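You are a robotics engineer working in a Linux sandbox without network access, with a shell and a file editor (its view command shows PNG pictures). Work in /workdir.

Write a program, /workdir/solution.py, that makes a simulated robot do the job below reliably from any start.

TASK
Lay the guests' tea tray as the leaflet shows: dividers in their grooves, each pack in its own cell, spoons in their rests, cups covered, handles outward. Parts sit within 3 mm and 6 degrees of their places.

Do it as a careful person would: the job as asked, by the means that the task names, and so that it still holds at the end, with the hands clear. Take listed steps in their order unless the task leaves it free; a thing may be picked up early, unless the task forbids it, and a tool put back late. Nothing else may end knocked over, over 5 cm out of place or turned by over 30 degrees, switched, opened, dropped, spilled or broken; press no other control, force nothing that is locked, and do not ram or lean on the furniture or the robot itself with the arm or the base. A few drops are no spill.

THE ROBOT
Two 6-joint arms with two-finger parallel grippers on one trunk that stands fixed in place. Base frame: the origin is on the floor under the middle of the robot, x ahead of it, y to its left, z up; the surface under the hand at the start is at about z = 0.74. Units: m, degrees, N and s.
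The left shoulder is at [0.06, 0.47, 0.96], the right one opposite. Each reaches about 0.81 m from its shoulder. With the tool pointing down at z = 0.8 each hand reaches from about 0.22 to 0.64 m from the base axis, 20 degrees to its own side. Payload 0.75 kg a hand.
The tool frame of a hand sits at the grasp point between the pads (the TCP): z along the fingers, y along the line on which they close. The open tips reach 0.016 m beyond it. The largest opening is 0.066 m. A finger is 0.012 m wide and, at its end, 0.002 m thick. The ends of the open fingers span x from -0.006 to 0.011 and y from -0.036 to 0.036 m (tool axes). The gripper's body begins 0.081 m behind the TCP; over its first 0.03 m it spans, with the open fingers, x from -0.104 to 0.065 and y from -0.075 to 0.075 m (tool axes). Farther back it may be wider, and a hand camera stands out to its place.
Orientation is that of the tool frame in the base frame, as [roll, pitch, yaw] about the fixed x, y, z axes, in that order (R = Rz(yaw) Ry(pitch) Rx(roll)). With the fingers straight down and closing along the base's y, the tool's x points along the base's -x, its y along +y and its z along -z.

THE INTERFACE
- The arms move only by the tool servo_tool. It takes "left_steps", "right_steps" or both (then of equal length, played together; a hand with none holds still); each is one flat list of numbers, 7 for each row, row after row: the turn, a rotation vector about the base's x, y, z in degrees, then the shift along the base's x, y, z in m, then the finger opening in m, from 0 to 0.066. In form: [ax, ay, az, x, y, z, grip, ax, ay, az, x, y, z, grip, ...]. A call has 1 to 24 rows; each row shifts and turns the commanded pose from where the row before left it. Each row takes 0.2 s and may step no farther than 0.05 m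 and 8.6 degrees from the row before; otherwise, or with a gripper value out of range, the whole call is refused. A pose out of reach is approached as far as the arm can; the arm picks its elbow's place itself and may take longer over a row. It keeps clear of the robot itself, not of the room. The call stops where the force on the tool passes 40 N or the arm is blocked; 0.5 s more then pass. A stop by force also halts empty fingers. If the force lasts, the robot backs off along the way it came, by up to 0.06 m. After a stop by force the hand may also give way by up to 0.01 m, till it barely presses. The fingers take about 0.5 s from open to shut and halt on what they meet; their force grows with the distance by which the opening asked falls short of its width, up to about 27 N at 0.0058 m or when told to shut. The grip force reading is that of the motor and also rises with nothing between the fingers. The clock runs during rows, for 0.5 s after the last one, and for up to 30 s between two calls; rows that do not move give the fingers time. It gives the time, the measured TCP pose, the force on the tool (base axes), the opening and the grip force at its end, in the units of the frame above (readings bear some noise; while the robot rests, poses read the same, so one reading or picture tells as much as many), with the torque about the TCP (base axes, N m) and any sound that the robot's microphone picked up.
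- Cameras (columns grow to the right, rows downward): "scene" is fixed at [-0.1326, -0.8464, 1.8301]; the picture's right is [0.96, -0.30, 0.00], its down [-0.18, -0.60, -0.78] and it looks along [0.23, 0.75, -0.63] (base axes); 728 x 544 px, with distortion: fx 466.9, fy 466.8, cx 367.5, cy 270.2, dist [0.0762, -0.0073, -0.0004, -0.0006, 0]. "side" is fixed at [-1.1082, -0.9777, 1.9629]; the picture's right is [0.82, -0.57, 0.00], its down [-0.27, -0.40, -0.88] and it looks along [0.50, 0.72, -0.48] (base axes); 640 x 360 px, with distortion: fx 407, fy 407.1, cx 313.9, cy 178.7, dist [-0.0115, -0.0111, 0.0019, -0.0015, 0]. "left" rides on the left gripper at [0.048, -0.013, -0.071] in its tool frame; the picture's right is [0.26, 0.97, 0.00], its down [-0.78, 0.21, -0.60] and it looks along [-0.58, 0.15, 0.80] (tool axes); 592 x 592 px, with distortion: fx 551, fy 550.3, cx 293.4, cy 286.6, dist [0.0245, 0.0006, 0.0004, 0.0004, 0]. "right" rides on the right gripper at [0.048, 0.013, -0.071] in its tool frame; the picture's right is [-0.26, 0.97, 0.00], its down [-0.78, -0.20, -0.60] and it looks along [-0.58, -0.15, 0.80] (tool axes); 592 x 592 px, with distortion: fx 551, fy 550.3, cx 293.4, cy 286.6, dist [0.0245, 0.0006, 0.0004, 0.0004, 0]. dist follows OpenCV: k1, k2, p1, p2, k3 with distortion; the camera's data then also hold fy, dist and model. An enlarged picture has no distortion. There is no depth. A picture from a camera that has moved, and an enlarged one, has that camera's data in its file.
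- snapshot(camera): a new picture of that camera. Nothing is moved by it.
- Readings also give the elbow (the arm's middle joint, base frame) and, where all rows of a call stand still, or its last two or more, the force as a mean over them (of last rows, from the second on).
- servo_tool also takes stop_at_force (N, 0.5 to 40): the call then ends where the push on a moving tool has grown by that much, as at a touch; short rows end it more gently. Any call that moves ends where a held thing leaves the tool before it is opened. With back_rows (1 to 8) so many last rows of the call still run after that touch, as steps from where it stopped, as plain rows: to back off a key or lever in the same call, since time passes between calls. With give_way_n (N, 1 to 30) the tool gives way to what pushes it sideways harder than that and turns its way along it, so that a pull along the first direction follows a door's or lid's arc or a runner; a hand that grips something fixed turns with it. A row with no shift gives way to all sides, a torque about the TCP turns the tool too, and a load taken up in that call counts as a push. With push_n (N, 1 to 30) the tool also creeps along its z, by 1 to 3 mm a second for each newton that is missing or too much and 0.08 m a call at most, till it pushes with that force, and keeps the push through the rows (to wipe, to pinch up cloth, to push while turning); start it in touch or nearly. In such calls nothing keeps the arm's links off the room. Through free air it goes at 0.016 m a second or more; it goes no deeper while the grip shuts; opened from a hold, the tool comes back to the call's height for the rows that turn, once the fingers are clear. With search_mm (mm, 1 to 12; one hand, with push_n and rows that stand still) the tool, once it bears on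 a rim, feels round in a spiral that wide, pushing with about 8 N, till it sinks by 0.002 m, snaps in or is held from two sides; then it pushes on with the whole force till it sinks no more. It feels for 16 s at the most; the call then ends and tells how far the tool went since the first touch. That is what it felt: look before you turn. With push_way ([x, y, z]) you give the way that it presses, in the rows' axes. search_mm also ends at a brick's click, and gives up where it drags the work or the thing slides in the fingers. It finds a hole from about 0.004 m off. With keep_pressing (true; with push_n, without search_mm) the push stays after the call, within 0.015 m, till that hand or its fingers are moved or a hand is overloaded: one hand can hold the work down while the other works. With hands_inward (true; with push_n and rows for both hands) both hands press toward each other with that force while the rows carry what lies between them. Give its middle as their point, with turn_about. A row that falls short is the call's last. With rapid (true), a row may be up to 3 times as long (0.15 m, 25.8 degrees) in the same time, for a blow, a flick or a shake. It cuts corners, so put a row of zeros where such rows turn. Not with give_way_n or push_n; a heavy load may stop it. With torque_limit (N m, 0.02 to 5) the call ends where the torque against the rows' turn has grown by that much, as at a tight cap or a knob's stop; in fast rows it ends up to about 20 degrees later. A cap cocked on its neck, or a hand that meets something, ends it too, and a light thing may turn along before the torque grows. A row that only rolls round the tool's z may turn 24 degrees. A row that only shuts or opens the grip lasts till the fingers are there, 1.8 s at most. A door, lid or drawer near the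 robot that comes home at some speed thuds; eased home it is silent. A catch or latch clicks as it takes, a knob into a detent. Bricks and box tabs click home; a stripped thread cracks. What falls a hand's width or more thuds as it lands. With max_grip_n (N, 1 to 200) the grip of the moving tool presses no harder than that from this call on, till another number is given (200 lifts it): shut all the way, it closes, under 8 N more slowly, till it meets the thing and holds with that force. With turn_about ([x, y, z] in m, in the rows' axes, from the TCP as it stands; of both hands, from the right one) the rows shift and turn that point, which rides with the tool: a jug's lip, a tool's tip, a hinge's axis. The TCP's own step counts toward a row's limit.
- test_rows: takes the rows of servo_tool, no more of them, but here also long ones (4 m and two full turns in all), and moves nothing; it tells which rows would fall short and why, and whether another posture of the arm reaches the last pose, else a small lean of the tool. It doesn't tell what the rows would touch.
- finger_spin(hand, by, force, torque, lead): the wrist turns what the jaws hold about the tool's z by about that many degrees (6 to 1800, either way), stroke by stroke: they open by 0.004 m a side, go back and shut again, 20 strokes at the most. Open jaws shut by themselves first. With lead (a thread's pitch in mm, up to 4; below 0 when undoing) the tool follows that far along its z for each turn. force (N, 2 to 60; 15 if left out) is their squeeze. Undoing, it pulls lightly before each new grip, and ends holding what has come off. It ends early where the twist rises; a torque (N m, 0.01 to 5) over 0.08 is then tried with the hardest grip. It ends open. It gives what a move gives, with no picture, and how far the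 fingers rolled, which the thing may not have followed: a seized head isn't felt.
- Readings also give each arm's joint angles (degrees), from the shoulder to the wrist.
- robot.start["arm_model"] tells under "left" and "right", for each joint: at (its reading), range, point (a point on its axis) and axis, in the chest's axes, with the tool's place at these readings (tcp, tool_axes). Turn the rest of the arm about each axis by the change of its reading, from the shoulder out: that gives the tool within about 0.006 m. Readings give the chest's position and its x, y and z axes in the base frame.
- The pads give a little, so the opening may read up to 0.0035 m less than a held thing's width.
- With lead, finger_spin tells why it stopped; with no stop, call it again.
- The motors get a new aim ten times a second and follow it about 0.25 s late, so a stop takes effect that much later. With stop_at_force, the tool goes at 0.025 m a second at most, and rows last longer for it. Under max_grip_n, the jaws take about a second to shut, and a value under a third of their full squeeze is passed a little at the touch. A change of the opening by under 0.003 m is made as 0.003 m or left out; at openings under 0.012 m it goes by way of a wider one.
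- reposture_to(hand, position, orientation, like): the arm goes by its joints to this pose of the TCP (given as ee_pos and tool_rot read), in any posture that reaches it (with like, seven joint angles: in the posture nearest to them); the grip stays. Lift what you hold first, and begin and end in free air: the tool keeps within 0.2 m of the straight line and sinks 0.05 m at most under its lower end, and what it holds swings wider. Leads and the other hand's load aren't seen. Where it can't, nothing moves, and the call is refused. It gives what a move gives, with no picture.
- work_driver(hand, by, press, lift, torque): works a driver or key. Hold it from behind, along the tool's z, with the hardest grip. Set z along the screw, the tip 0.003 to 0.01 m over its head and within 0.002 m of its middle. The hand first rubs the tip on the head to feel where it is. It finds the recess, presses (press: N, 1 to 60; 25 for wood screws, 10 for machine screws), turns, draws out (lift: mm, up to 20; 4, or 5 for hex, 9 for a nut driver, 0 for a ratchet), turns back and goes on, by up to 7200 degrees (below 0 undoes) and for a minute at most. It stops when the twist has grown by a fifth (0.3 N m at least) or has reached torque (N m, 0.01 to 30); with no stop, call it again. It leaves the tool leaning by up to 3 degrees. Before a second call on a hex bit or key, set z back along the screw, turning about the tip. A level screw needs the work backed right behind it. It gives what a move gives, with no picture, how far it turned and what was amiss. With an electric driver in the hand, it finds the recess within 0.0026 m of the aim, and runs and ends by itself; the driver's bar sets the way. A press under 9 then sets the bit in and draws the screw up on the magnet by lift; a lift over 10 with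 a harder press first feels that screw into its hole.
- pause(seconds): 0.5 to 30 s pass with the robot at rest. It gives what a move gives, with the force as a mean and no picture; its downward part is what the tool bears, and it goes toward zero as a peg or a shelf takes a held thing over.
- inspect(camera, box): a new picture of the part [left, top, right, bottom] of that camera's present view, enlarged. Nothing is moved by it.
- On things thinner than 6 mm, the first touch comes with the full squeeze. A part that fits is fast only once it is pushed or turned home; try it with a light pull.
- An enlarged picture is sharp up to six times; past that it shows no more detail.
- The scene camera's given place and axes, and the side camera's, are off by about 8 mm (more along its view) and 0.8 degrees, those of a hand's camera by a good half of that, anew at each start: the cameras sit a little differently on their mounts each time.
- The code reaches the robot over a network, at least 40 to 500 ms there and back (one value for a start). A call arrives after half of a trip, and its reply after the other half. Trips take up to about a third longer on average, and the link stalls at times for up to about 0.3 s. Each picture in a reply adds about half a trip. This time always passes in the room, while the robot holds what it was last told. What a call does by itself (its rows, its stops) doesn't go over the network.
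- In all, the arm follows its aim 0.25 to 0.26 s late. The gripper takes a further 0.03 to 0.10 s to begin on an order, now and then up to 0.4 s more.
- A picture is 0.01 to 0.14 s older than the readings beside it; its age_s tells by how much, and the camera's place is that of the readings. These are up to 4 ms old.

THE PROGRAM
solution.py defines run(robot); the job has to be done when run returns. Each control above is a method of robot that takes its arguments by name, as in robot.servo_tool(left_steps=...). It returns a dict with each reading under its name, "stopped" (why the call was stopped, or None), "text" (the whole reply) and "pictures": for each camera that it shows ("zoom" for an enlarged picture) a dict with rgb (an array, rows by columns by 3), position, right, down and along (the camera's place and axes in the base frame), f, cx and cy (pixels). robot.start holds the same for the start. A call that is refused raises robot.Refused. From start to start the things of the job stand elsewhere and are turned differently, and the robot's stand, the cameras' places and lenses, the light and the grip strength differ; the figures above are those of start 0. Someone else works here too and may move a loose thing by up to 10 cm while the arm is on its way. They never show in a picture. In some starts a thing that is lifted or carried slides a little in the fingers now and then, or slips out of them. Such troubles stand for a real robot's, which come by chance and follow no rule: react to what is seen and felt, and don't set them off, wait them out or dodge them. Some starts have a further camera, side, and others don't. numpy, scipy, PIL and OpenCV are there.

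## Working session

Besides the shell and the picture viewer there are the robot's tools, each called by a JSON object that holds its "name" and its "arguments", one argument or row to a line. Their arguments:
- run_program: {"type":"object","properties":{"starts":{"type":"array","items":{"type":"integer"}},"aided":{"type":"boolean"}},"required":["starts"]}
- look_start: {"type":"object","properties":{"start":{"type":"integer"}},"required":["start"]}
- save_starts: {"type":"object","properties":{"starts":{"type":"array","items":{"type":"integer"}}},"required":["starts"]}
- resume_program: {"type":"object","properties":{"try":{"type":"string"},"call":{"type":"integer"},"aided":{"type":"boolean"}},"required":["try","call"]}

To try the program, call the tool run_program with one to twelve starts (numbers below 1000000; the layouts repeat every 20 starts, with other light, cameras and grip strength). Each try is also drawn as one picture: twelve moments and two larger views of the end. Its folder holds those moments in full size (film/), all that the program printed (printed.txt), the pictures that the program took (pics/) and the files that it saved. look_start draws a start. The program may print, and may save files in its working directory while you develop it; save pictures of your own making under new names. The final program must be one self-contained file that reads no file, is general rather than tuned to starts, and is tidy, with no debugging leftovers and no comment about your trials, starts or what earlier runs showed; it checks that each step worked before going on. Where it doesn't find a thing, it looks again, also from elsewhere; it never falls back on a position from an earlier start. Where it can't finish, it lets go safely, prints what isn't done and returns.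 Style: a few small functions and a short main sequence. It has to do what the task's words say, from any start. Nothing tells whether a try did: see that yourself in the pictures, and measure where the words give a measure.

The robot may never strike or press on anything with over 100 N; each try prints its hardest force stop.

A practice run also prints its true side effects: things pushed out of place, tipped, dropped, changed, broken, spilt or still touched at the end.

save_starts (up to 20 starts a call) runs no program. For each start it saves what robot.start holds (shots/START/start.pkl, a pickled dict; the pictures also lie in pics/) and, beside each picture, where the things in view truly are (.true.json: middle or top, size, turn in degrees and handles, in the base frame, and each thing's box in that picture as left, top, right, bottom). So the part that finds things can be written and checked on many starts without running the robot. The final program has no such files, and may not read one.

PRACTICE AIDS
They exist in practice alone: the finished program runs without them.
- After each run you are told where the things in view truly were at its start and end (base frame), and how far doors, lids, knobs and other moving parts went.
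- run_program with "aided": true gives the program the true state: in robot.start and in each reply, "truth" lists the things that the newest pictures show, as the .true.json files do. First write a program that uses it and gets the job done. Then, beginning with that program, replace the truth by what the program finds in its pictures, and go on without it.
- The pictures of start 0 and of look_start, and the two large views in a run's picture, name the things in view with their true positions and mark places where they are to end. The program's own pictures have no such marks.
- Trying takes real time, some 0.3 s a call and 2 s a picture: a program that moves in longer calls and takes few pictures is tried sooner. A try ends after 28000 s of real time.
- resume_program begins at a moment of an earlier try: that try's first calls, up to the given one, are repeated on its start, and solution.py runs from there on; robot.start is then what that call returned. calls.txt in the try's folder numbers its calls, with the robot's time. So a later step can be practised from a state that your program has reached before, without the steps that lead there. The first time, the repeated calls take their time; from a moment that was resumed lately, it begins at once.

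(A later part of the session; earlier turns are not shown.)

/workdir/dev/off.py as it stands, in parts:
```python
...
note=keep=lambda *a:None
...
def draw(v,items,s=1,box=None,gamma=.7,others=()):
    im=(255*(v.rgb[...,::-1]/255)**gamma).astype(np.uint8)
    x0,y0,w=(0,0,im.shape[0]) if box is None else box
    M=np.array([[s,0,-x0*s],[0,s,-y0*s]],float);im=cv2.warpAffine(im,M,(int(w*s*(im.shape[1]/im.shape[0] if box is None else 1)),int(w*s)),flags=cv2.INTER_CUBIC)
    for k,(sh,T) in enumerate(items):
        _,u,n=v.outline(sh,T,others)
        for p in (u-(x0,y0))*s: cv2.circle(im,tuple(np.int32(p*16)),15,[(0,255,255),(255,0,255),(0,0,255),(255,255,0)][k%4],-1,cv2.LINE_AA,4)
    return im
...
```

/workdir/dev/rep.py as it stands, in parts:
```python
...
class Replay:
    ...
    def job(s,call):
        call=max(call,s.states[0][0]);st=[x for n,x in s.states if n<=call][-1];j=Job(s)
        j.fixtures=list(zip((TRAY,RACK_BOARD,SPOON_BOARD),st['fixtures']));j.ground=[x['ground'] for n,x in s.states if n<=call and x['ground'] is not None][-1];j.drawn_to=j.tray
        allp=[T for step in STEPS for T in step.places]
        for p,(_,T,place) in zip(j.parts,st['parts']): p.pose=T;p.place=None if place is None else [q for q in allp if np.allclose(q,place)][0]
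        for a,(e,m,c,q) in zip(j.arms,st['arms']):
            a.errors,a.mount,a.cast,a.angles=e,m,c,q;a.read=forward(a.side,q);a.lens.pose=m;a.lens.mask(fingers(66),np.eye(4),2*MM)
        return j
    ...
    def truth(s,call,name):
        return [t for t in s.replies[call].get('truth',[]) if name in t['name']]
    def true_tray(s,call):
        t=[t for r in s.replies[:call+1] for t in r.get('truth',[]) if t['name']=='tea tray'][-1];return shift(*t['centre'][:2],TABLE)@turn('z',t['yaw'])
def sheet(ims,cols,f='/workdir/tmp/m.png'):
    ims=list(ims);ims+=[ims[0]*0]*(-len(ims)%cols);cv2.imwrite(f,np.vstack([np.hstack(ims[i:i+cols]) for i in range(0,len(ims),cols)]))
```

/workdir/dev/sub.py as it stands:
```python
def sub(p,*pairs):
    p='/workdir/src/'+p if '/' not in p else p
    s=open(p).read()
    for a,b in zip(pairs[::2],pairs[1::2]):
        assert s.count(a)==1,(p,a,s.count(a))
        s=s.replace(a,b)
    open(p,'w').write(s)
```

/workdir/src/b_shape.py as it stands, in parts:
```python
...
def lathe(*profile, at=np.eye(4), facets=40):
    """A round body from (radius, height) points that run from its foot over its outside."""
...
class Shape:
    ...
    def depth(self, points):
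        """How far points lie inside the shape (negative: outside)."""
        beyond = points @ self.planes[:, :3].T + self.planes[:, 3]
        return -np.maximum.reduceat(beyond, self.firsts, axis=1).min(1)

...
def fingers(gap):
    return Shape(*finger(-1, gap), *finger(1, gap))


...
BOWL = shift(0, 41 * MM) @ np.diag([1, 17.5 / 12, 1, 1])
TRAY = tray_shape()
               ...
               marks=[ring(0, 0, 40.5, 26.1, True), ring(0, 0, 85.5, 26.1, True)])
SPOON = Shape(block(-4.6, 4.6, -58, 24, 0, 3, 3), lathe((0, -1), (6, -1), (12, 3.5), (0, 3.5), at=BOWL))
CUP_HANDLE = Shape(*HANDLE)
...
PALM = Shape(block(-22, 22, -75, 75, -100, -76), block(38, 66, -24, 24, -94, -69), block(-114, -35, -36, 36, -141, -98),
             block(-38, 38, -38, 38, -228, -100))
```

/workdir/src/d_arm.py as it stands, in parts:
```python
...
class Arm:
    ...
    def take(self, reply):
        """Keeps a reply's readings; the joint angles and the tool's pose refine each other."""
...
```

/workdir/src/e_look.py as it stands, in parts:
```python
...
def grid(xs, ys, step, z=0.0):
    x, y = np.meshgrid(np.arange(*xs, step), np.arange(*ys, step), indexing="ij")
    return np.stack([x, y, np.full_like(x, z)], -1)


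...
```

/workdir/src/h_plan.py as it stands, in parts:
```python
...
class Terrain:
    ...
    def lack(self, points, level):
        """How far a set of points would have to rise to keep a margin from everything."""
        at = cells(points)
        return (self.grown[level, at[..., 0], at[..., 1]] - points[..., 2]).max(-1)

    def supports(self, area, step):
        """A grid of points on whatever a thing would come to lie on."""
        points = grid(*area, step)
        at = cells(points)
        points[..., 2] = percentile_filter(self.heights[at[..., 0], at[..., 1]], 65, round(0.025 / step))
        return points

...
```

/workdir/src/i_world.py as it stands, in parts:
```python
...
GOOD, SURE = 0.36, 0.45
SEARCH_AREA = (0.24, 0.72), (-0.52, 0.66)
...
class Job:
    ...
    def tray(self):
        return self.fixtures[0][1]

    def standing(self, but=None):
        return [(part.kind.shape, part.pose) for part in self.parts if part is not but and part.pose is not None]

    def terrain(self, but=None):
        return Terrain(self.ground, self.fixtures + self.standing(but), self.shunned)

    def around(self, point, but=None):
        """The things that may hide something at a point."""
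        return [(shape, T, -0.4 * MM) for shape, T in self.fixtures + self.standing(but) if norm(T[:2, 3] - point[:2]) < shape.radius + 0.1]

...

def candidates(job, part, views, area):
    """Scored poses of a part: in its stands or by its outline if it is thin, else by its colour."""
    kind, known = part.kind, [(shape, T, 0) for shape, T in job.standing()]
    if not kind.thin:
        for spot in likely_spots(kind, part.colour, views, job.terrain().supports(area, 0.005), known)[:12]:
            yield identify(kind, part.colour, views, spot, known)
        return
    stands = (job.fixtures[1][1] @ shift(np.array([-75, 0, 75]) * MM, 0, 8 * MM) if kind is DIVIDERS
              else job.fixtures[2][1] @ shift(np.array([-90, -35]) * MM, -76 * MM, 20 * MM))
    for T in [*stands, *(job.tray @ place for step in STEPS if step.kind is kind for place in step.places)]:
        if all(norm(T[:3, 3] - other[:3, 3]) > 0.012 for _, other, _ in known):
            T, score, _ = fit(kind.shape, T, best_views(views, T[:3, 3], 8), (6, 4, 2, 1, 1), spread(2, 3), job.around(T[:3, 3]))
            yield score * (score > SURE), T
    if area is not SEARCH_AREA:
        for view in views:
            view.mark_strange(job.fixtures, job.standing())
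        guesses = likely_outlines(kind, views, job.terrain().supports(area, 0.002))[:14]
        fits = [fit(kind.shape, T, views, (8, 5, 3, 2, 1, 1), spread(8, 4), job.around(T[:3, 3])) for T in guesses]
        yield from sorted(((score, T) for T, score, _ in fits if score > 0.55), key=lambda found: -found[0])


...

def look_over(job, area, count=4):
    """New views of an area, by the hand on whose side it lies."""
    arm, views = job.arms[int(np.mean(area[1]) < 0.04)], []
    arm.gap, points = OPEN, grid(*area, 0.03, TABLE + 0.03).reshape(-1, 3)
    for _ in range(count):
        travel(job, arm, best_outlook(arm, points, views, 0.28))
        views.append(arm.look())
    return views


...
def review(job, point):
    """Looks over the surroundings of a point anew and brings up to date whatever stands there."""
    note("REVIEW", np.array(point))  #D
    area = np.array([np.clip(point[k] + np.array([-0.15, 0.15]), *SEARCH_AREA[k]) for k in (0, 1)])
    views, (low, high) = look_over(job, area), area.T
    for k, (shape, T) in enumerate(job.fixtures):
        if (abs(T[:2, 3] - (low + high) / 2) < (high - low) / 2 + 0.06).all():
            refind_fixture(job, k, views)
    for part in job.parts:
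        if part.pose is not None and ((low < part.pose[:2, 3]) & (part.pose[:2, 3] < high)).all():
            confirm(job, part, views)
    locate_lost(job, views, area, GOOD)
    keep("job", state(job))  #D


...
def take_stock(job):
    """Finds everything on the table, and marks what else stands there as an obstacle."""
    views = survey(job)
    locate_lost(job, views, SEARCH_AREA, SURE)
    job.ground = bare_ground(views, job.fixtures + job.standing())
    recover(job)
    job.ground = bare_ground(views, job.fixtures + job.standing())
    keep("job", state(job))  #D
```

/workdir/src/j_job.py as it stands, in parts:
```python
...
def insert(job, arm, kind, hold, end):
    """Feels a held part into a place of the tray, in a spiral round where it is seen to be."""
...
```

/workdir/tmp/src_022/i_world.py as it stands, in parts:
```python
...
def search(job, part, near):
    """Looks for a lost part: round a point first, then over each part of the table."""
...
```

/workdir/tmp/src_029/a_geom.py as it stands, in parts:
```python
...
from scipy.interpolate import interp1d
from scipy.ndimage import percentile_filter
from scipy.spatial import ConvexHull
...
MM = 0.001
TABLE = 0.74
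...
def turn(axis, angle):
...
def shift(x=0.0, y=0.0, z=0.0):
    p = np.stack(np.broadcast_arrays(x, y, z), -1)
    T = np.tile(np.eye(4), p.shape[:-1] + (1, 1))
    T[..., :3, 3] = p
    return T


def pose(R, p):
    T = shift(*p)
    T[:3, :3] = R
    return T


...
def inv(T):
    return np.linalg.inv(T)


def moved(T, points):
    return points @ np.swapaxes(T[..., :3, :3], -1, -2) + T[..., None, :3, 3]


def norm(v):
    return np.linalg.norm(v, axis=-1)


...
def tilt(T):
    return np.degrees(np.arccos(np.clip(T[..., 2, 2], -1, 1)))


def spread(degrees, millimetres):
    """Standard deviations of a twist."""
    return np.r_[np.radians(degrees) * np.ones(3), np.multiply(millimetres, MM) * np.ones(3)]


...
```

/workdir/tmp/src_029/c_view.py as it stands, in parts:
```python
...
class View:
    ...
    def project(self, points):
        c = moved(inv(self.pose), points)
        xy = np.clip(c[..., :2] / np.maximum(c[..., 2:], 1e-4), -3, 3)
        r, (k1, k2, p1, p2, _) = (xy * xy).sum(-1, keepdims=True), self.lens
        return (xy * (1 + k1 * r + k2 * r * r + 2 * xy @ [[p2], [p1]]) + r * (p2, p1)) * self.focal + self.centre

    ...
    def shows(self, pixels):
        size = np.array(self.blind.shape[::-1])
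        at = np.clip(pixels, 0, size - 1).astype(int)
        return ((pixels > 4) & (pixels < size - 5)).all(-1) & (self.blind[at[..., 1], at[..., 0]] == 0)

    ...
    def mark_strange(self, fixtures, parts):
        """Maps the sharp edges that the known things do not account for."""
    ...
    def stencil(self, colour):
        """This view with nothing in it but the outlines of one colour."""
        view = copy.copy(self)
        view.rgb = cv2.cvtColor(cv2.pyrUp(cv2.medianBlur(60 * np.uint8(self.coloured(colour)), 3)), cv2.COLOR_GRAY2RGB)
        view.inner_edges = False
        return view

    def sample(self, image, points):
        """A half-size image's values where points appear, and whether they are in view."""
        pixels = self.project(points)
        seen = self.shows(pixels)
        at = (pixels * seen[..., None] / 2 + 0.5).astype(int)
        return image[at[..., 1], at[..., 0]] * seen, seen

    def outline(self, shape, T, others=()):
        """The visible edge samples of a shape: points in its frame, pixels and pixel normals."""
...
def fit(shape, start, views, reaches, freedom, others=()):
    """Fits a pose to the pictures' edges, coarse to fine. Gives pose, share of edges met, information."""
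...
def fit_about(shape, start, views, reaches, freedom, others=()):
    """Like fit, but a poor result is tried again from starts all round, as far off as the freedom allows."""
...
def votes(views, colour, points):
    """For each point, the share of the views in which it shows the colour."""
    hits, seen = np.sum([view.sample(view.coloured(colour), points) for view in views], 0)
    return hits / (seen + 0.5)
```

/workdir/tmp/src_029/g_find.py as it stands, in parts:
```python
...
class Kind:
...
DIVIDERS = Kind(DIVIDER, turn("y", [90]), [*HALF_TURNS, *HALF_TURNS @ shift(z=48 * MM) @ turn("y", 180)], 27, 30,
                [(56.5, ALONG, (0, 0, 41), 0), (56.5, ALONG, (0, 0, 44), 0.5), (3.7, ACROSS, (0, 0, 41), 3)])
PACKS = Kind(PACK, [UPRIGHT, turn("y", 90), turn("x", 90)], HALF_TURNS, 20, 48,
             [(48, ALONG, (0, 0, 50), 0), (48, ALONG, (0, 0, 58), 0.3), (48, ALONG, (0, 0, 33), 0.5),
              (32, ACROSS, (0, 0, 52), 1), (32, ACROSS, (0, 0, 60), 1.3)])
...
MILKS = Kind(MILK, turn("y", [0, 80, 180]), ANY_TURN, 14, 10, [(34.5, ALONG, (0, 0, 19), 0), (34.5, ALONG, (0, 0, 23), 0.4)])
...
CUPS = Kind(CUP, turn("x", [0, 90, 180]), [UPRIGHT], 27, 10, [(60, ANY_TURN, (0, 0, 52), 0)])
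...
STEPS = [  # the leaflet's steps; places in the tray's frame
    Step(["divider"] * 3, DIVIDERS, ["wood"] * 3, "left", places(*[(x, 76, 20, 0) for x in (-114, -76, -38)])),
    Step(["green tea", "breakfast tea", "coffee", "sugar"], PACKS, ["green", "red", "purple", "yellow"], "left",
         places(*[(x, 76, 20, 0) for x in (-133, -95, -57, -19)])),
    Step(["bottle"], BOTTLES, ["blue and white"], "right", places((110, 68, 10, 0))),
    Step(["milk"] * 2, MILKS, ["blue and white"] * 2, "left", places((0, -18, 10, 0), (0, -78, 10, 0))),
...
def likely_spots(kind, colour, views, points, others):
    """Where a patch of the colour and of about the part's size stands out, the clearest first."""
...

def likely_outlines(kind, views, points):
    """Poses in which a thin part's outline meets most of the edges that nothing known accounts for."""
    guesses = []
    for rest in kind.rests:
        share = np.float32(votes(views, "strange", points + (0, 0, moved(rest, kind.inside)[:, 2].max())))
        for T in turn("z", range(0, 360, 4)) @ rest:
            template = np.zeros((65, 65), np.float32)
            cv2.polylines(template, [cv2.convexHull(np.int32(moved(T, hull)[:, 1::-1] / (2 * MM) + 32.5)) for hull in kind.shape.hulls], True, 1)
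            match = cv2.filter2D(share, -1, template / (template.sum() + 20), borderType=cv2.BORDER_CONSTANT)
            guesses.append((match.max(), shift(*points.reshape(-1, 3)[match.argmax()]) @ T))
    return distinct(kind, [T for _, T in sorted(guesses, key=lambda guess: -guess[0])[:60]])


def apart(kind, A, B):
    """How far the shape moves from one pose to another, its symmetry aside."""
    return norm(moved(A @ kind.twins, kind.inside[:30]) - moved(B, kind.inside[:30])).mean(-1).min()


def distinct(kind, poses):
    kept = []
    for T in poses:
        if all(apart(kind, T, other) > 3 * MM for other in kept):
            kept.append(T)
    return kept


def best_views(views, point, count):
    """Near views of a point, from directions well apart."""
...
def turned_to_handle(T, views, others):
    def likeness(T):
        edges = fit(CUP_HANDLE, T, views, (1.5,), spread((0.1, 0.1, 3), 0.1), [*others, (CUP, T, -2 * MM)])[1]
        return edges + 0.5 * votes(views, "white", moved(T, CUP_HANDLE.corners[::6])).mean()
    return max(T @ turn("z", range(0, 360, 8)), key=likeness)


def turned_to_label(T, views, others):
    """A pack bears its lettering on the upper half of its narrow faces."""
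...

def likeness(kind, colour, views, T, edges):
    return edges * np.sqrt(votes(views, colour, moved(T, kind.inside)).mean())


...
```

View /workdir/tmp/m.png

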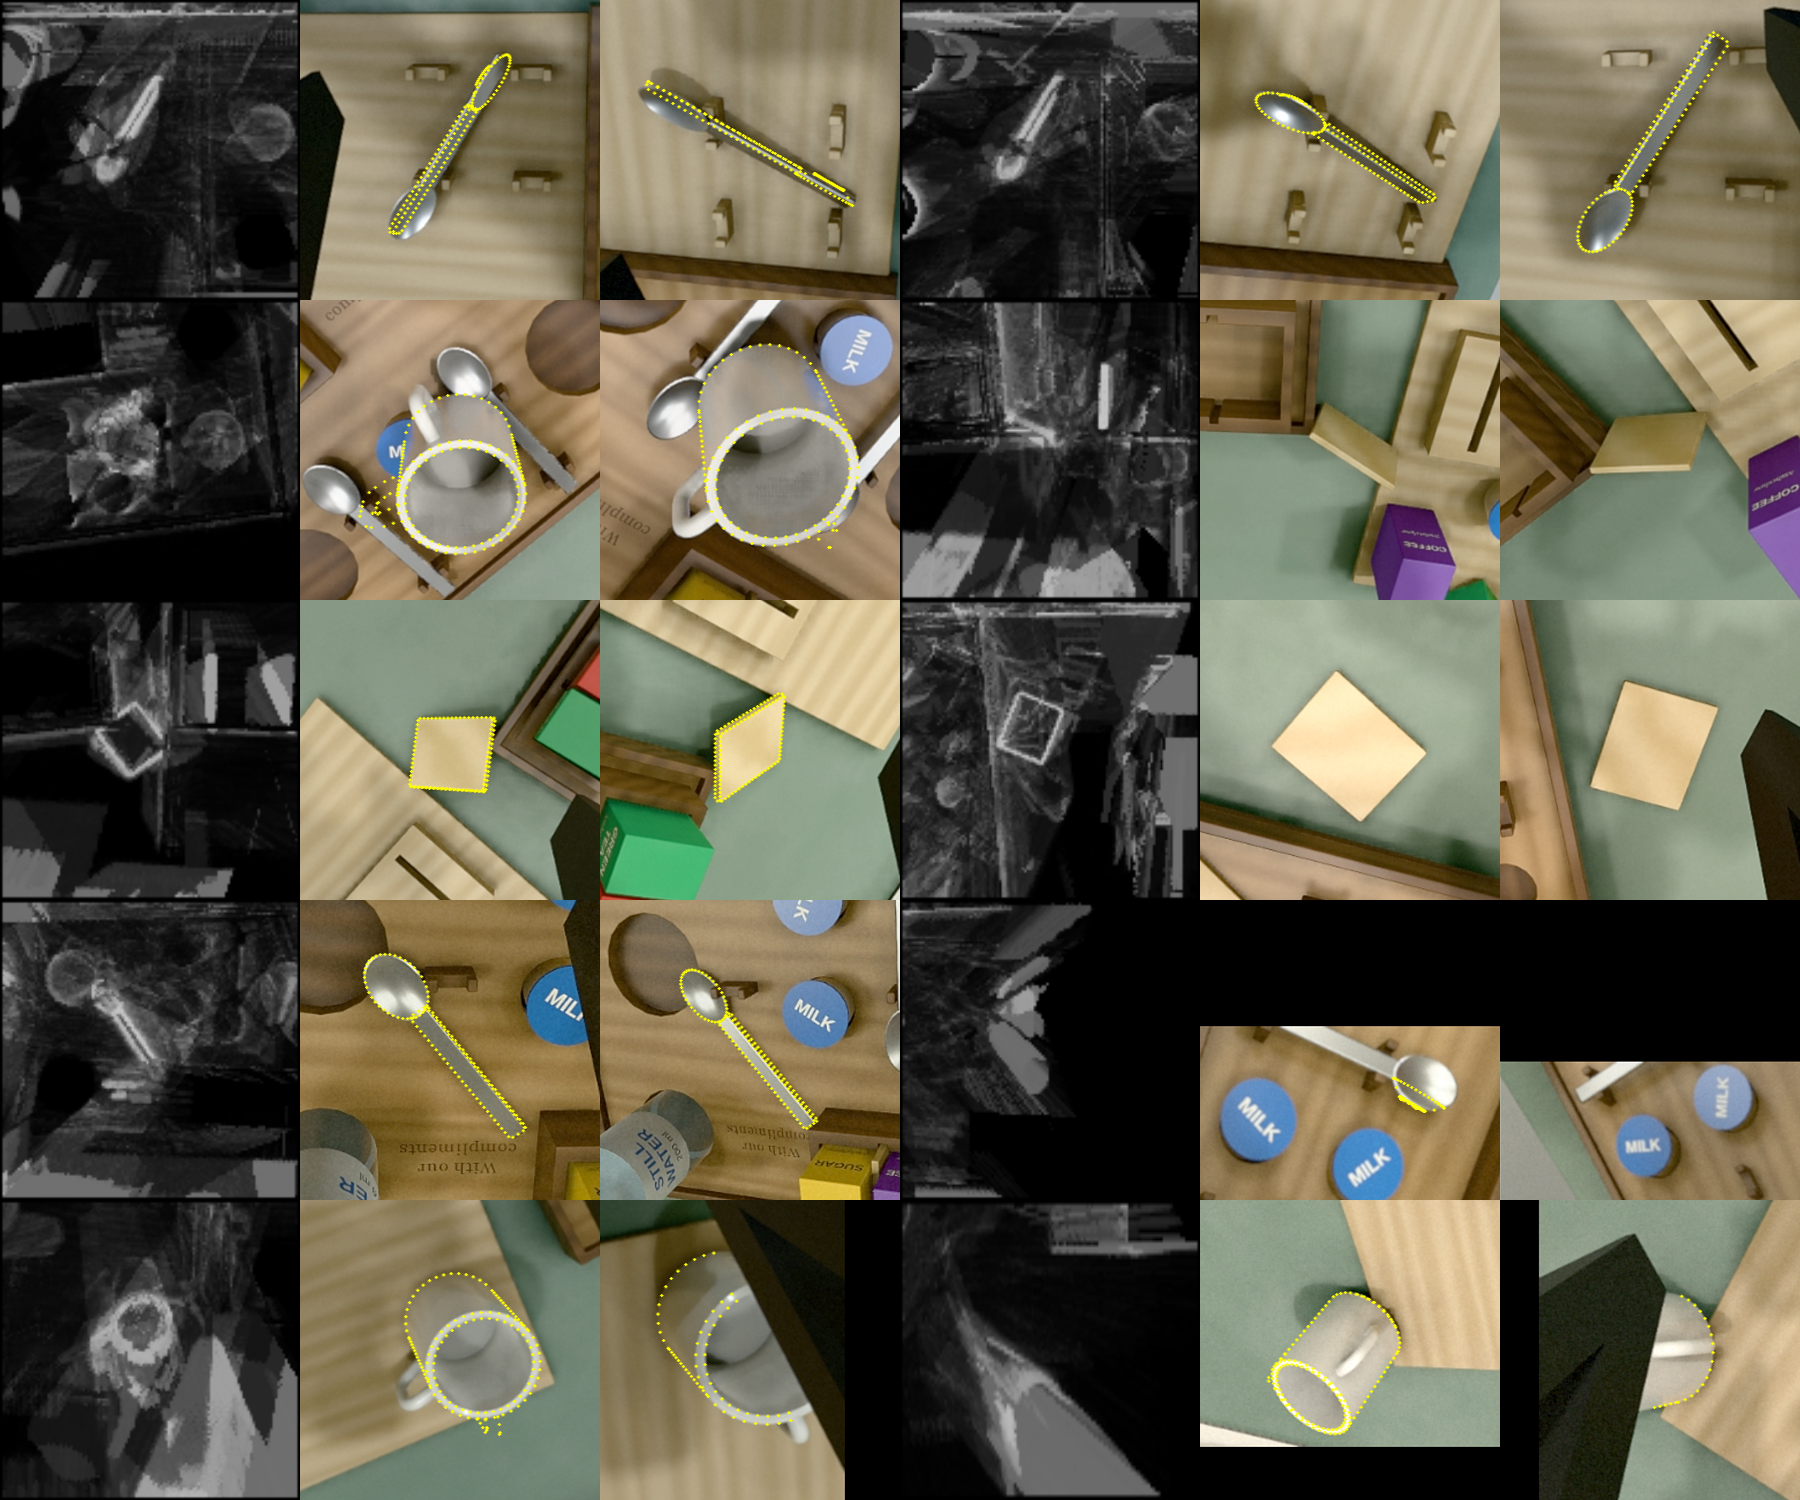

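```bash
cd /workdir && grep -h "  off spoon" runs/031_*/notes.txt | awk '{$1="";$3="";$4="";print}' | tr -s ' ' | tr '\n' ';' | cut -c1-2200; echo; grep -h "  off" runs/031_*/notes.txt | grep -v spoon | awk '$NF>2.5' | head; python - <<'E'
import sys; sys.path.insert(0,'dev')
from sub import sub
s=open('src/g_find.py').read()
a=s.index('def likely_outlines');b=s.index('def apart(')
s=s[:a]+s[b:]
a=s.index('def likeness(kind')
s=s[:a]+'''def scored(kind, colour, views, T, others):
    """A pose's score from its edges and its colour, and the pose itself with its handle or label turned right."""
    if kind is CUPS:
        T = turned_to_handle(T, views, others)
    if kind is PACKS:
        T = turned_to_label(T, views, others)
    T, edges, _ = fit(kind.shape, T, views, (2, 1, 1), spread(4, 3), others)
    return edges * np.sqrt(votes(views, colour, moved(T, kind.inside)).mean()), T


def identify(kind, colour, all_views, spot, others):
    """The score and the pose of a part that rests on level ground near a spot."""
    views = best_views(all_views, spot + kind.middle / 2, 5)
    if len(views) < 2:
        return 0.0, None
    stencils = [view.stencil(colour) for view in views]
    poses = distinct(kind, (shift(*spot) @ turn("z", range(0, 360, 30))[:, None] @ kind.rests).reshape(-1, 4, 4))
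    plain = fit(kind.shape, poses[0], views, (8, 6, 4), spread(4, 6), others)[0]
    for pictures, reaches, count in ((stencils, (10, 7, 4), 10), (stencils, (4, 2), 6), (views, (4, 2, 1, 1), 1)):
        fits = sorted((fit(kind.shape, T, pictures, reaches, spread(6, 6), others) for T in poses), key=lambda f: -f[1])
        poses = distinct(kind, [f[0] for f in fits])[:count] + [plain]
    return scored(kind, colour, best_views(all_views, spot + kind.middle / 2, 9), poses[0], others)


def strange_edges(views, points):
    """For each point, how well pairs of views agree that an edge lies there which nothing known accounts for."""
    values, seen = np.swapaxes([view.sample(view.maps["strange"], points) for view in views], 0, 1)
    return (values.sum(0) ** 2 - (values ** 2).sum(0)) / (seen.sum(0) * (seen.sum(0) - 1) + 3)


def likely_poses(kind, colour, views, terrain, area):
    """Poses of any height and tilt in which a part's sharp edges meet strange ones: random throws, then climbing."""
    step, rng = 2.5 * MM, np.random.default_rng(0)
    layers = [grid(*area, step, TABLE + z) for z in np.arange(-2 * step, 0.12, step)]
    free = np.pad(np.dstack([terrain.lack(p[..., None, :], 0) < 4 * MM for p in layers])[1:-1, 1:-1, 1:-1], 1)
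    edges = np.float32(free * np.dstack([strange_edges(views, p) for p in layers]))
    tint = np.float32(free * np.dstack([votes(views, colour, p) for p in layers]))
    rims = rng.permutation(kind.shape.edges[kind.shape.edges[:, 12] > 0, :3])[:48]
    probes = np.float32((np.r_[rims, kind.inside[:12]] - kind.middle) / step)

    def scores(x, field):
        at = probes @ np.float32(Rotation.from_quat(x[:, :4]).as_matrix()).swapaxes(1, 2) + np.float32(x[:, None, 4:] + 0.5)
        at = np.ravel_multi_index(np.int32(at).T, field.shape, mode="clip")
        return field.take(at[:48]).mean(0) * np.sqrt(tint.take(at[48:]).mean(0) + 0.1)

    soft, odds, throws = gaussian_filter(edges, 1.2), np.float64(edges ** 2 * (gaussian_filter(tint, 2) + 0.05)).ravel() + 1e-12, []
    for _ in range(20):
        R, anchors = Rotation.random(20000, rng), rng.choice(edges.size, 20000, p=odds / odds.sum())
        x = np.c_[R.as_quat(), np.transpose(np.unravel_index(anchors, edges.shape)) - R.apply(rng.choice(probes[:48], len(R)))]
        throws.append(x[scores(x, soft).argsort()[-40:]])
    x = np.vstack(throws)
    for field, stride in ((soft, 1.5), (soft, 0.7), (gaussian_filter(edges, 0.6), 0.4)):
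        best = scores(x, field)
        for _ in range(50):
            y = x + stride * rng.uniform(size=(len(x), 1)) * rng.normal(size=x.shape) * np.repeat((0.04, 1), (4, 3))
            new = scores(y, field)
            x, best = np.where((new > best)[:, None], y, x), np.maximum(new, best)
    poses = []
    while len(x) and len(poses) < 12:
        top = x[best.argmax()]
        poses.append(pose(Rotation.from_quat(top[:4]).as_matrix(), layers[0][0, 0] + step * top[4:]) @ shift(*-kind.middle))
        x, best = (values[norm(x[:, 4:] - top[4:]) > 3] for values in (x, best))
    return poses


def best_of_look_alikes(kind, views, T, others):
    """The best fit from all the turns of a pose that show much the same outline."""
    turns = [*turn("y", range(0, 360, 30)), *turn("z", 180) @ turn("y", range(0, 360, 30)), turn("x", 90), turn("z", 90)]
    poses = distinct(kind, T @ shift(*kind.middle) @ turns @ shift(*-kind.middle))
    return max((fit(kind.shape, T, views, (8, 5, 3, 2, 1, 1), spread(8, 4), others) for T in poses), key=lambda f: f[1])[0]
'''
open('src/g_find.py','w').write(s)
sub('src/a_geom.py','import percentile_filter','import gaussian_filter, percentile_filter')
s=open('src/i_world.py').read()
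a=s.index('def candidates');b=s.index('def look_over')
s=s[:a]+'''def resting_poses(job, part, views, area):
    """Scored poses of a part: in its stands or places if it is thin, else on level ground where its colour shows."""
    kind, known = part.kind, [(shape, T, 0) for shape, T in job.standing()]
    if not kind.thin:
        for spot in likely_spots(kind, part.colour, views, job.terrain().supports(area, 0.005), known)[:12]:
            yield identify(kind, part.colour, views, spot, known)
        return
    stands = (job.fixtures[1][1] @ shift(np.array([-75, 0, 75]) * MM, 0, 8 * MM) if kind is DIVIDERS
              else job.fixtures[2][1] @ shift(np.array([-90, -35]) * MM, -76 * MM, 20 * MM))
    for T in [*stands, *(job.tray @ place for step in STEPS if step.kind is kind for place in step.places)]:
        if all(norm(T[:3, 3] - other[:3, 3]) > 0.012 for _, other, _ in known):
            T, score, _ = fit(kind.shape, T, best_views(views, T[:3, 3], 8), (6, 4, 2, 1, 1), spread(2, 3), job.around(T[:3, 3]))
            yield score * (score > SURE), T


def fallen_poses(job, part, views, area):
    """Scored poses of a part that may lie in any way, the best first."""
    kind, found = part.kind, []
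    for view in views:
        view.mark_strange(job.fixtures, job.standing())
    fits = [fit(kind.shape, T, views, (8, 5, 3, 2), spread(8, 4), job.around(T[:3, 3]))
            for T in likely_poses(kind, part.colour, views, job.terrain(), area)]
    for T, _, _ in sorted(fits, key=lambda f: -f[1] * strange_edges(views, moved(f[0], kind.shape.edges[:, :3])).mean())[:3]:
        others = job.around(T[:3, 3])
        found.append(scored(kind, part.colour, views, best_of_look_alikes(kind, views, T, others), others))
    note(" fallen", part.name, *["%.2f %s %.0f" % (s, (T[:3, 3] * 1e3).round(), tilt(T)) for s, T in found])  #D
    return sorted(found, key=lambda f: -f[0])


def locate_lost(job, search, views, area, enough):
    for part in sorted(job.parts, key=lambda part: part.kind is MILKS):
        for score, T in search(job, part, views, area) if part.pose is None else ():
            if score > enough and all(shape.depth(moved(inv(other) @ T, part.kind.inside)).max() < 3 * MM for shape, other in job.standing()):
                part.pose = T
                note(" located", part.name, score, T[:3, 3] * 1e3, tilt(T))  #D
                break


'''+s[b:]
open('src/i_world.py','w').write(s)
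sub('src/i_world.py','    locate_lost(job, views, area, GOOD)\n','    locate_lost(job, fallen_poses, views, area, SURE)\n    locate_lost(job, resting_poses, views, area, GOOD)\n','locate_lost(job, views, SEARCH_AREA, SURE)','locate_lost(job, resting_poses, views, SEARCH_AREA, SURE)')
E
cat > dev/d1.py <<'E'
"""general detector on the drop cases"""
from rep import *
import off
CASES=[('031_start14',548,560,'spoon',(.363,-.182)),('031_start14',560,568,'spoon',(.363,-.182)),('029_start20',743,753,'cup',(.395,.092)),('029_start24',99,109,'divider',(.544,.316)),('029_start24',662,673,'divider',(.56,.31)),('024_start7',105,115,'divider',(.363,.088)),('024_start2',1005,1016,'spoon',(.409,.059)),('024_start2',1090,1102,'spoon',(.409,.023)),('031_start28',841,853,'cup',(.527,-.234)),('029_start31',867,877,'cup',(.614,-.447))]
NM={'cup':'tea cup'}
ims=[];R=None
for i in map(int,sys.argv[1:]) if sys.argv[1:] else range(len(CASES)):
    run,a,b,name,xy=CASES[i]
    R=R if R and R.run.endswith(run) else Replay(run);j=R.job(b);vs=R.views(j,a,b)[-4:]
    W=j.tray@inv(R.true_tray(b));t=min([t for k in range(a,b+1) for t in R.truth(k,NM.get(name,name))],key=lambda t:norm(np.array(t['centre'][:2])-xy));c=moved(W,np.array([t['centre']]))[0]
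    part=min([p for p in j.parts if p.name==name],key=lambda p:0.05 if p.pose is None else norm(p.pose[:2,3]-c[:2]));part.pose=None
    area=np.array([np.clip(c[k]+np.array([-.13,.17]),*SEARCH_AREA[k]) for k in(0,1)])
    t0=time.time();F=fallen_poses(j,part,vs,area)
    mid=lambda T:moved(T,part.kind.middle[None])[0]
    print(i,run,name,len(vs),'truth',c,t.get('tilt'),'%.1fs'%(time.time()-t0),' '.join('%.0fmm:%.2f/e%.2f/t%.0f'%(norm(mid(T)-c)*1e3,s,strange_edges(vs,moved(T,part.kind.shape.edges[:,:3])).mean(),tilt(T)) for s,T in F))
    T=F[0][1]
    ims+=[cv2.resize(draw(v,[(part.kind.shape,T)],300/260,(*(v.project(mid(T))[0]-130),260)),(300,300)) for v in vs[:1]]
sheet(ims,5)
E
python dev/d1.py 2>&1 | tail -14
```

```text
 #536 [0. 0. 0.] 0.00; #650 [-0.39 -0.88 0.49] 2.24; #658 [-0.38 -0.37 0.89] 2.42; #667 [-0.23 -0.82 -0.09] 2.87; #977 [-0.39 -1.14 0.21] 3.47; #1034 [-0.41 -0.65 0.03] 4.02; #1042 [-0.53 -0.61 0.54] 5.06; #1042 [-0.53 -0.61 0.54] 5.06; #1082 [0. 0. 0.] 0.00; #1092 [ 0.5 -0.3 0.46] 0.65; #1101 [ 0.49 -0.43 -0.05] 1.49; #471 [0. 0. 0.] 0.00; #513 [0. 0. 0.] 0.00; #523 [ 0.14 -1.1 -0.51] 0.78; #523 [ 0.12 0.11 -0.35] 0.33; #938 [-0.15 -1.08 -0.44] 0.99; #938 [-0.02 0.3 -0.31] 1.16; #1085 [-0.12 -0.64 0.19] 0.89; #1085 [-0.26 0.73 0.49] 1.48; #491 [0. 0. 0.] 0.00; #545 [0. 0. 0.] 0.00; #555 [ 0.88 -1.8 -1.2 ] 0.60; #555 [-0.64 0.16 0.34] 1.13; #656 [ 0.32 -1.12 -0.18] 0.81; #656 [-0.67 0.4 0.81] 2.10; #712 [ 1.03 -1.11 -2.78] 1.85; #712 [-0.21 0.36 -0.34] 2.55; #485 [ 0. -0. 0.] 0.00; #531 [0. 0. 0.] 0.00; #542 [-1.73 -1.61 1.6 ] 4.30; #542 [ 0.94 -0.23 -0.67] 0.89; #542 [-1.73 -1.61 1.6 ] 4.30; #569 [0. 0. 0.] 0.00; #579 [ 0.63 -0.21 0.01] 0.60; #579 [ 1.1 -1.35 0.71] 1.25; #896 [ 0.62 -0.13 0.07] 1.25; #896 [ 1.07 -1.25 0.84] 2.62; #962 [ 0.44 -0.04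 -0.15] 1.93; #962 [ 1.01 -1.19 0.67] 3.17;

 773 #523   off divider [1.78 0.29 1.44] 3.35
1248 #938   off divider [2.56 1.   0.21] 2.68
1019 #620   off cup [0. 0. 0.] 120.00
0 031_start14 spoon 4 truth [ 0.367 -0.181  0.761] 34 4.9s 2mm:0.56/e0.44/t37 1mm:0.55/e0.44/t38 2mm:0.54/e0.44/t34
1 031_start14 spoon 4 truth [ 0.367 -0.181  0.761] 34 4.8s 2mm:0.56/e0.41/t34 7mm:0.29/e0.32/t33 5mm:0.25/e0.31/t21
2 029_start20 cup 4 truth [0.403 0.09  0.811] 1 8.4s 11mm:0.66/e0.18/t1 11mm:0.66/e0.18/t1 11mm:0.66/e0.18/t1
3 029_start24 divider 4 truth [0.56  0.299 0.768] 11 3.9s 5mm:0.64/e0.35/t169 95mm:0.27/e0.24/t162 79mm:0.26/e0.27/t157
4 029_start24 divider 4 truth [0.572 0.293 0.758] 101 3.5s 2mm:0.75/e0.40/t101 2mm:0.75/e0.40/t101 2mm:0.74/e0.40/t101
5 024_start7 divider 4 truth [0.368 0.09  0.742] 90 3.8s 2mm:0.54/e0.67/t88 2mm:0.54/e0.67/t88 2mm:0.53/e0.67/t92
6 024_start2 spoon 4 truth [0.408 0.077 0.762] 1 4.4s 1mm:0.60/e0.43/t2 1mm:0.60/e0.43/t2 30mm:0.35/e0.31/t5
7 024_start2 spoon 4 truth [0.409 0.021 0.762] 180 4.7s 1mm:0.58/e0.37/t7 1mm:0.58/e0.37/t7 8mm:0.41/e0.36/t173
8 031_start28 cup 4 truth [ 0.534 -0.227  0.781] 0 6.9s 11mm:0.50/e0.20/t0 11mm:0.50/e0.20/t0 11mm:0.50/e0.20/t0
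9 029_start31 cup 4 truth [ 0.613 -0.442  0.781] 0 5.9s 12mm:0.60/e0.26/t0 12mm:0.60/e0.26/t0 12mm:0.60/e0.26/t0
```

```bash
cd /workdir && cat > dev/d2.py <<'E'
from rep import *
ims=[]
for run,a,b,xy in (('024_start2',1005,1016,(.409,.059)),('024_start2',1090,1110,(.409,.023))):
    R=Replay(run);j=R.job(b);vs=R.views(j,a,b)
    p=min([p for p in j.parts if p.name=='spoon'],key=lambda p:1 if p.pose is None else norm(p.pose[:2,3]-xy));T=p.pose;c=moved(T,np.array([[0,.035,0]]))[0]
    vs=[v for v in vs if v.shows(v.project(c))[0]][:6];vs+=vs[-1:]*(6-len(vs))
    for v in vs:
        w=.06*551/norm(v.pose[:3,3]-c);ims.append(cv2.resize(draw(v,[],280/w,(*(v.project(c)[0]-w/2),w)),(280,280)))
R=Replay('031_start28');j=R.job(600)
for v in [v for v in R.views(j,455,570) if v.focal[0]>600][::3][:6]:
    cs=[moved(j.tray,np.array([[x,-.0045,.034]]))[0] for x in(-.05,.05)];c=min(cs,key=lambda c:norm(v.project(c)[0]-296));w=.06*v.focal[0]/norm(v.pose[:3,3]-c)
    ims.append(cv2.resize(draw(v,[],280/w,(*(v.project(c)[0]-w/2),w)),(280,280)))
sheet(ims,6)
print([t for t in R.truth(600,'spoon')][:1]);R=Replay('024_start2');print(R.truth(1100,'spoon'))
E
python dev/d2.py
```

```text
[{'name': 'coffee spoon', 'centre': [0.351, 0.071, 0.773], 'size': [0.024, 0.116, 0.005], 'yaw': -87.0, 'tilt': 0, 'foot_top_z': [0.771, 0.775]}]
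[{'name': 'coffee spoon', 'centre': [0.361, 0.161, 0.773], 'size': [0.024, 0.116, 0.005], 'yaw': -95.0, 'tilt': 0, 'foot_top_z': [0.771, 0.775]}, {'name': 'coffee spoon', 'centre': [0.409, 0.023, 0.762], 'size': [0.024, 0.116, 0.005], 'yaw': 136.0, 'tilt': 180, 'foot_top_z': [0.76, 0.764]}]
```

View /workdir/tmp/m.png

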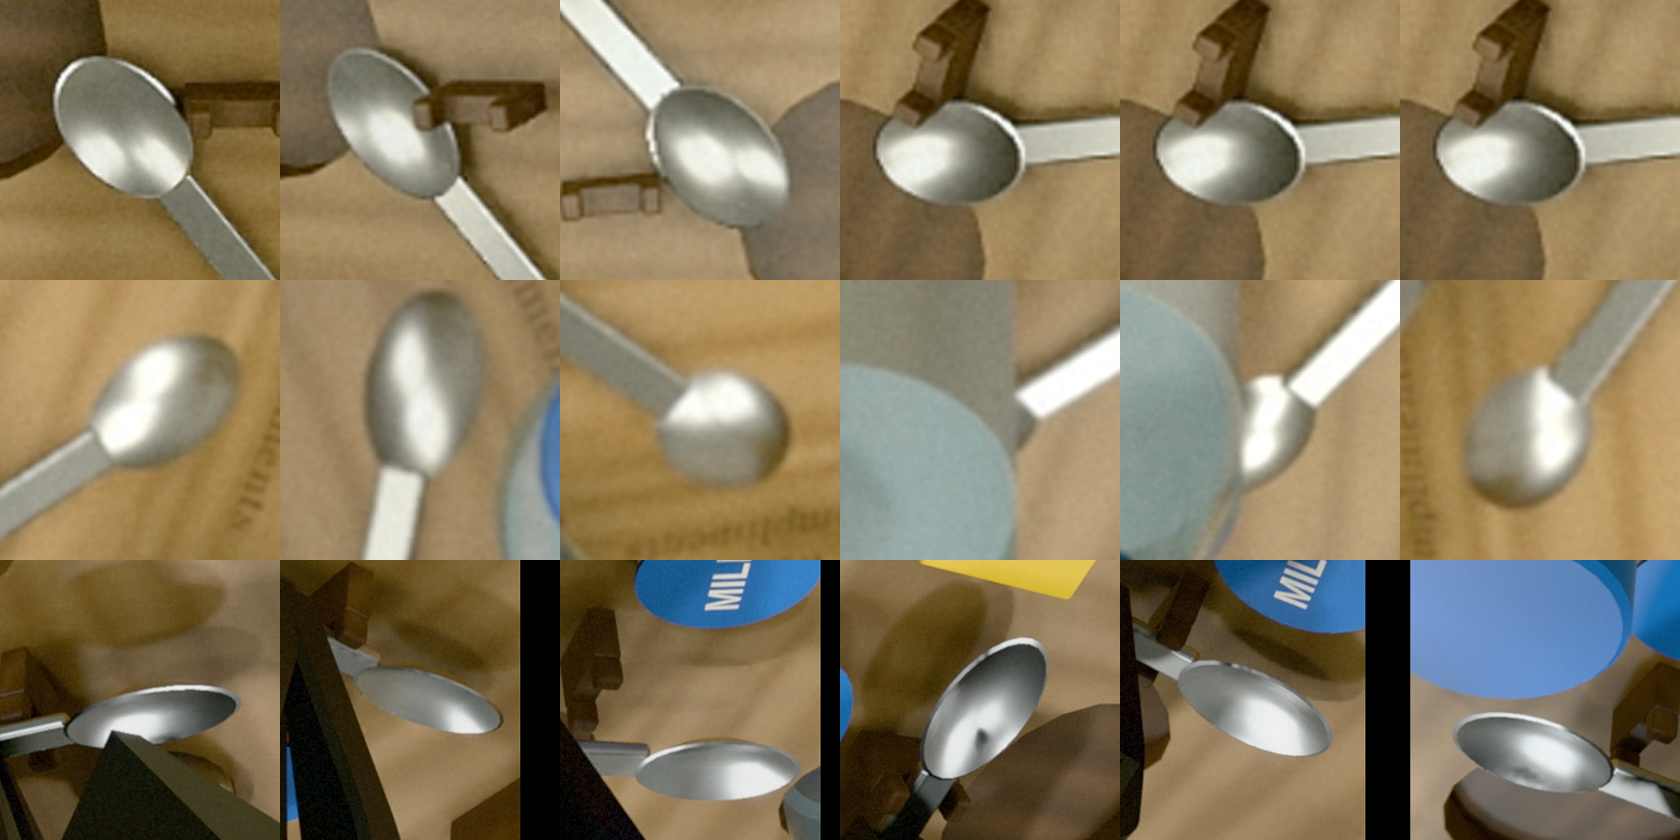

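```bash
cd /workdir && cat > dev/d3.py <<'E'
from rep import *
FL=shift(z=1.5*MM)@turn('y',180)@shift(z=-1.5*MM)
def sink(T,others): return max(TABLE-moved(T,SPOON.corners)[:,2].min(),*[s.depth(moved(inv(at)@T,SPOON.corners)).max() for s,at,_ in others])
for run,a,b,xy in (('024_start2',1005,1016,(.409,.059)),('024_start2',1090,1102,(.409,.023)),('031_start14',548,560,(.363,-.182)),('031_start14',560,568,(.363,-.182))):
    R=Replay(run);j=R.job(b);vs=R.views(j,a,b)[-4:]
    p=min([p for p in j.parts if p.name=='spoon'],key=lambda p:.05 if p.pose is None else norm(p.pose[:2,3]-xy));p.pose=None
    T=fallen_poses(j,p,vs,np.array(xy)[:,None]+(-.12,.12))[0][1];o=j.around(T[:3,3])
    for G in (np.eye(4),FL):
        out=[]
        for dz in(-2,0,2):
            U,s,_=fit(SPOON,shift(z=dz*MM)@T@G,vs,(4,2,1,1),spread(4,3),o);out.append('t%.0f s%.2f sink%.1f single%.2f'%(tilt(U),s,sink(U,o)*1e3,np.mean([fit(SPOON,U,[v],(2,1,1),spread(1,1),o)[1] for v in vs])))
        print(run,a,out)
for run in ('031_start28','031_start16'):
  R=Replay(run);W=[];n=-1
  for name,a,r in R.raw:
    if name!='keep': n+=1
    elif a=='watch' and abs(r[3]-.007)<.004: W.append((n,r))
  for A,B in zip(W[::2],W[1::2]):
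    j=R.job(A[0]);vs=[]
    for n,(tool,hold,tray,width,st) in (A,B):
        v=R.views(j,n,n)[0];T=tool@hold
        others=[(fingers(round(width/MM)),tool,MM),(PALM,tool,0),*[(p.kind.shape,P,MM) for p,(_,P,_) in zip(j.parts,st['parts']) if P is not None]]
        t,score,_=fit_about(TRAY,tray,[v],(18,12,7,4,2,2),spread(0.15,3),[*others,(SPOON,T,4*MM)]);v.pose=tray@inv(t)@v.pose;vs.append(v)
    T=max([fit(SPOON,shift(z=dz*MM)@T,vs,(14,9,5,3,2,2),spread(3,3),others) for dz in(0,5,-5)],key=lambda f:f[1])[0]
    print(run,n,['%.2f'%max(fit(SPOON,shift(z=dz*MM)@T@G,vs,(9,5,3,2,2),spread(4,3),others)[1] for dz in(-2,0,2)) for G in(np.eye(4),FL)],end=';')
E
python dev/d3.py
```

```text
024_start2 1005 ['t2 s0.68 sink1.0 single0.63', 't2 s0.68 sink1.0 single0.63', 't3 s0.67 sink0.8 single0.63']
024_start2 1005 ['t175 s0.48 sink2.0 single0.46', 't177 s0.51 sink1.2 single0.49', 't177 s0.51 sink1.0 single0.49']
024_start2 1090 ['t8 s0.63 sink3.5 single0.59', 't7 s0.63 sink2.8 single0.58', 't7 s0.63 sink3.1 single0.59']
024_start2 1090 ['t173 s0.51 sink2.9 single0.50', 't173 s0.51 sink2.9 single0.50', 't173 s0.51 sink2.8 single0.50']
031_start14 548 ['t34 s0.67 sink-0.8 single0.64', 't34 s0.67 sink-0.9 single0.64', 't36 s0.67 sink-1.2 single0.64']
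031_start14 548 ['t148 s0.42 sink-0.2 single0.45', 't147 s0.43 sink-0.7 single0.44', 't145 s0.49 sink-1.1 single0.46']
031_start14 560 ['t34 s0.65 sink0.9 single0.61', 't36 s0.64 sink0.8 single0.60', 't38 s0.63 sink-0.2 single0.61']
031_start14 560 ['t145 s0.40 sink1.1 single0.41', 't145 s0.49 sink-0.0 single0.48', 't145 s0.49 sink-0.3 single0.47']
031_start28 445 ['0.40', '0.28'];031_start28 462 ['0.67', '0.43'];031_start28 472 ['0.65', '0.41'];031_start28 482 ['0.65', '0.38'];031_start28 500 ['0.67', '0.41'];031_start28 508 ['0.63', '0.36'];031_start28 518 ['0.56', '0.37'];031_start28 528 ['0.60', '0.38'];031_start28 557 ['0.65', '0.41'];031_start28 566 ['0.65', '0.41'];031_start16 452 ['0.67', '0.46'];031_start16 468 ['0.69', '0.42'];031_start16 488 ['0.69', '0.44'];031_start16 500 ['0.65', '0.41'];031_start16 510 ['0.58', '0.40'];
```

```bash
cd /workdir && python - <<'E'
import sys; sys.path.insert(0,'dev')
from sub import sub
sub('src/b_shape.py','lathe((0, -1), (6, -1), (12, 3.5), (0, 3.5), at=BOWL)','lathe((0, -1), (7, 0), (12, 3.5), (0, 3.5), at=BOWL)')
E
python dev/d3.py
```

```text
024_start2 1005 ['t2 s0.68 sink1.0 single0.63', 't2 s0.68 sink1.0 single0.63', 't3 s0.67 sink0.8 single0.63']
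024_start2 1005 ['t175 s0.61 sink1.8 single0.55', 't177 s0.62 sink1.1 single0.58', 't177 s0.62 sink1.0 single0.58']
024_start2 1090 ['t173 s0.71 sink3.0 single0.62', 't173 s0.71 sink2.9 single0.63', 't173 s0.71 sink2.9 single0.63']
024_start2 1090 ['t7 s0.63 sink2.6 single0.59', 't7 s0.63 sink2.0 single0.58', 't7 s0.63 sink2.3 single0.59']
031_start14 548 ['t34 s0.67 sink-0.8 single0.65', 't37 s0.67 sink-1.0 single0.62', 't38 s0.66 sink-1.1 single0.63']
031_start14 548 ['t146 s0.51 sink-0.5 single0.53', 't145 s0.53 sink-0.9 single0.53', 't145 s0.56 sink-1.0 single0.53']
031_start14 560 ['t34 s0.65 sink0.6 single0.61', 't34 s0.67 sink-0.8 single0.64', 't34 s0.67 sink-0.8 single0.64']
031_start14 560 ['t146 s0.53 sink0.9 single0.54', 't150 s0.57 sink-0.7 single0.59', 't148 s0.60 sink-0.1 single0.58']
031_start28 445 ['0.43', '0.33'];031_start28 462 ['0.70', '0.49'];031_start28 472 ['0.69', '0.51'];031_start28 482 ['0.67', '0.49'];031_start28 500 ['0.68', '0.50'];031_start28 508 ['0.63', '0.48'];031_start28 518 ['0.56', '0.48'];031_start28 528 ['0.60', '0.47'];031_start28 557 ['0.66', '0.50'];031_start28 566 ['0.64', '0.49'];031_start16 452 ['0.64', '0.47'];031_start16 468 ['0.69', '0.49'];031_start16 488 ['0.69', '0.53'];031_start16 500 ['0.65', '0.55'];031_start16 510 ['0.58', '0.49'];
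```

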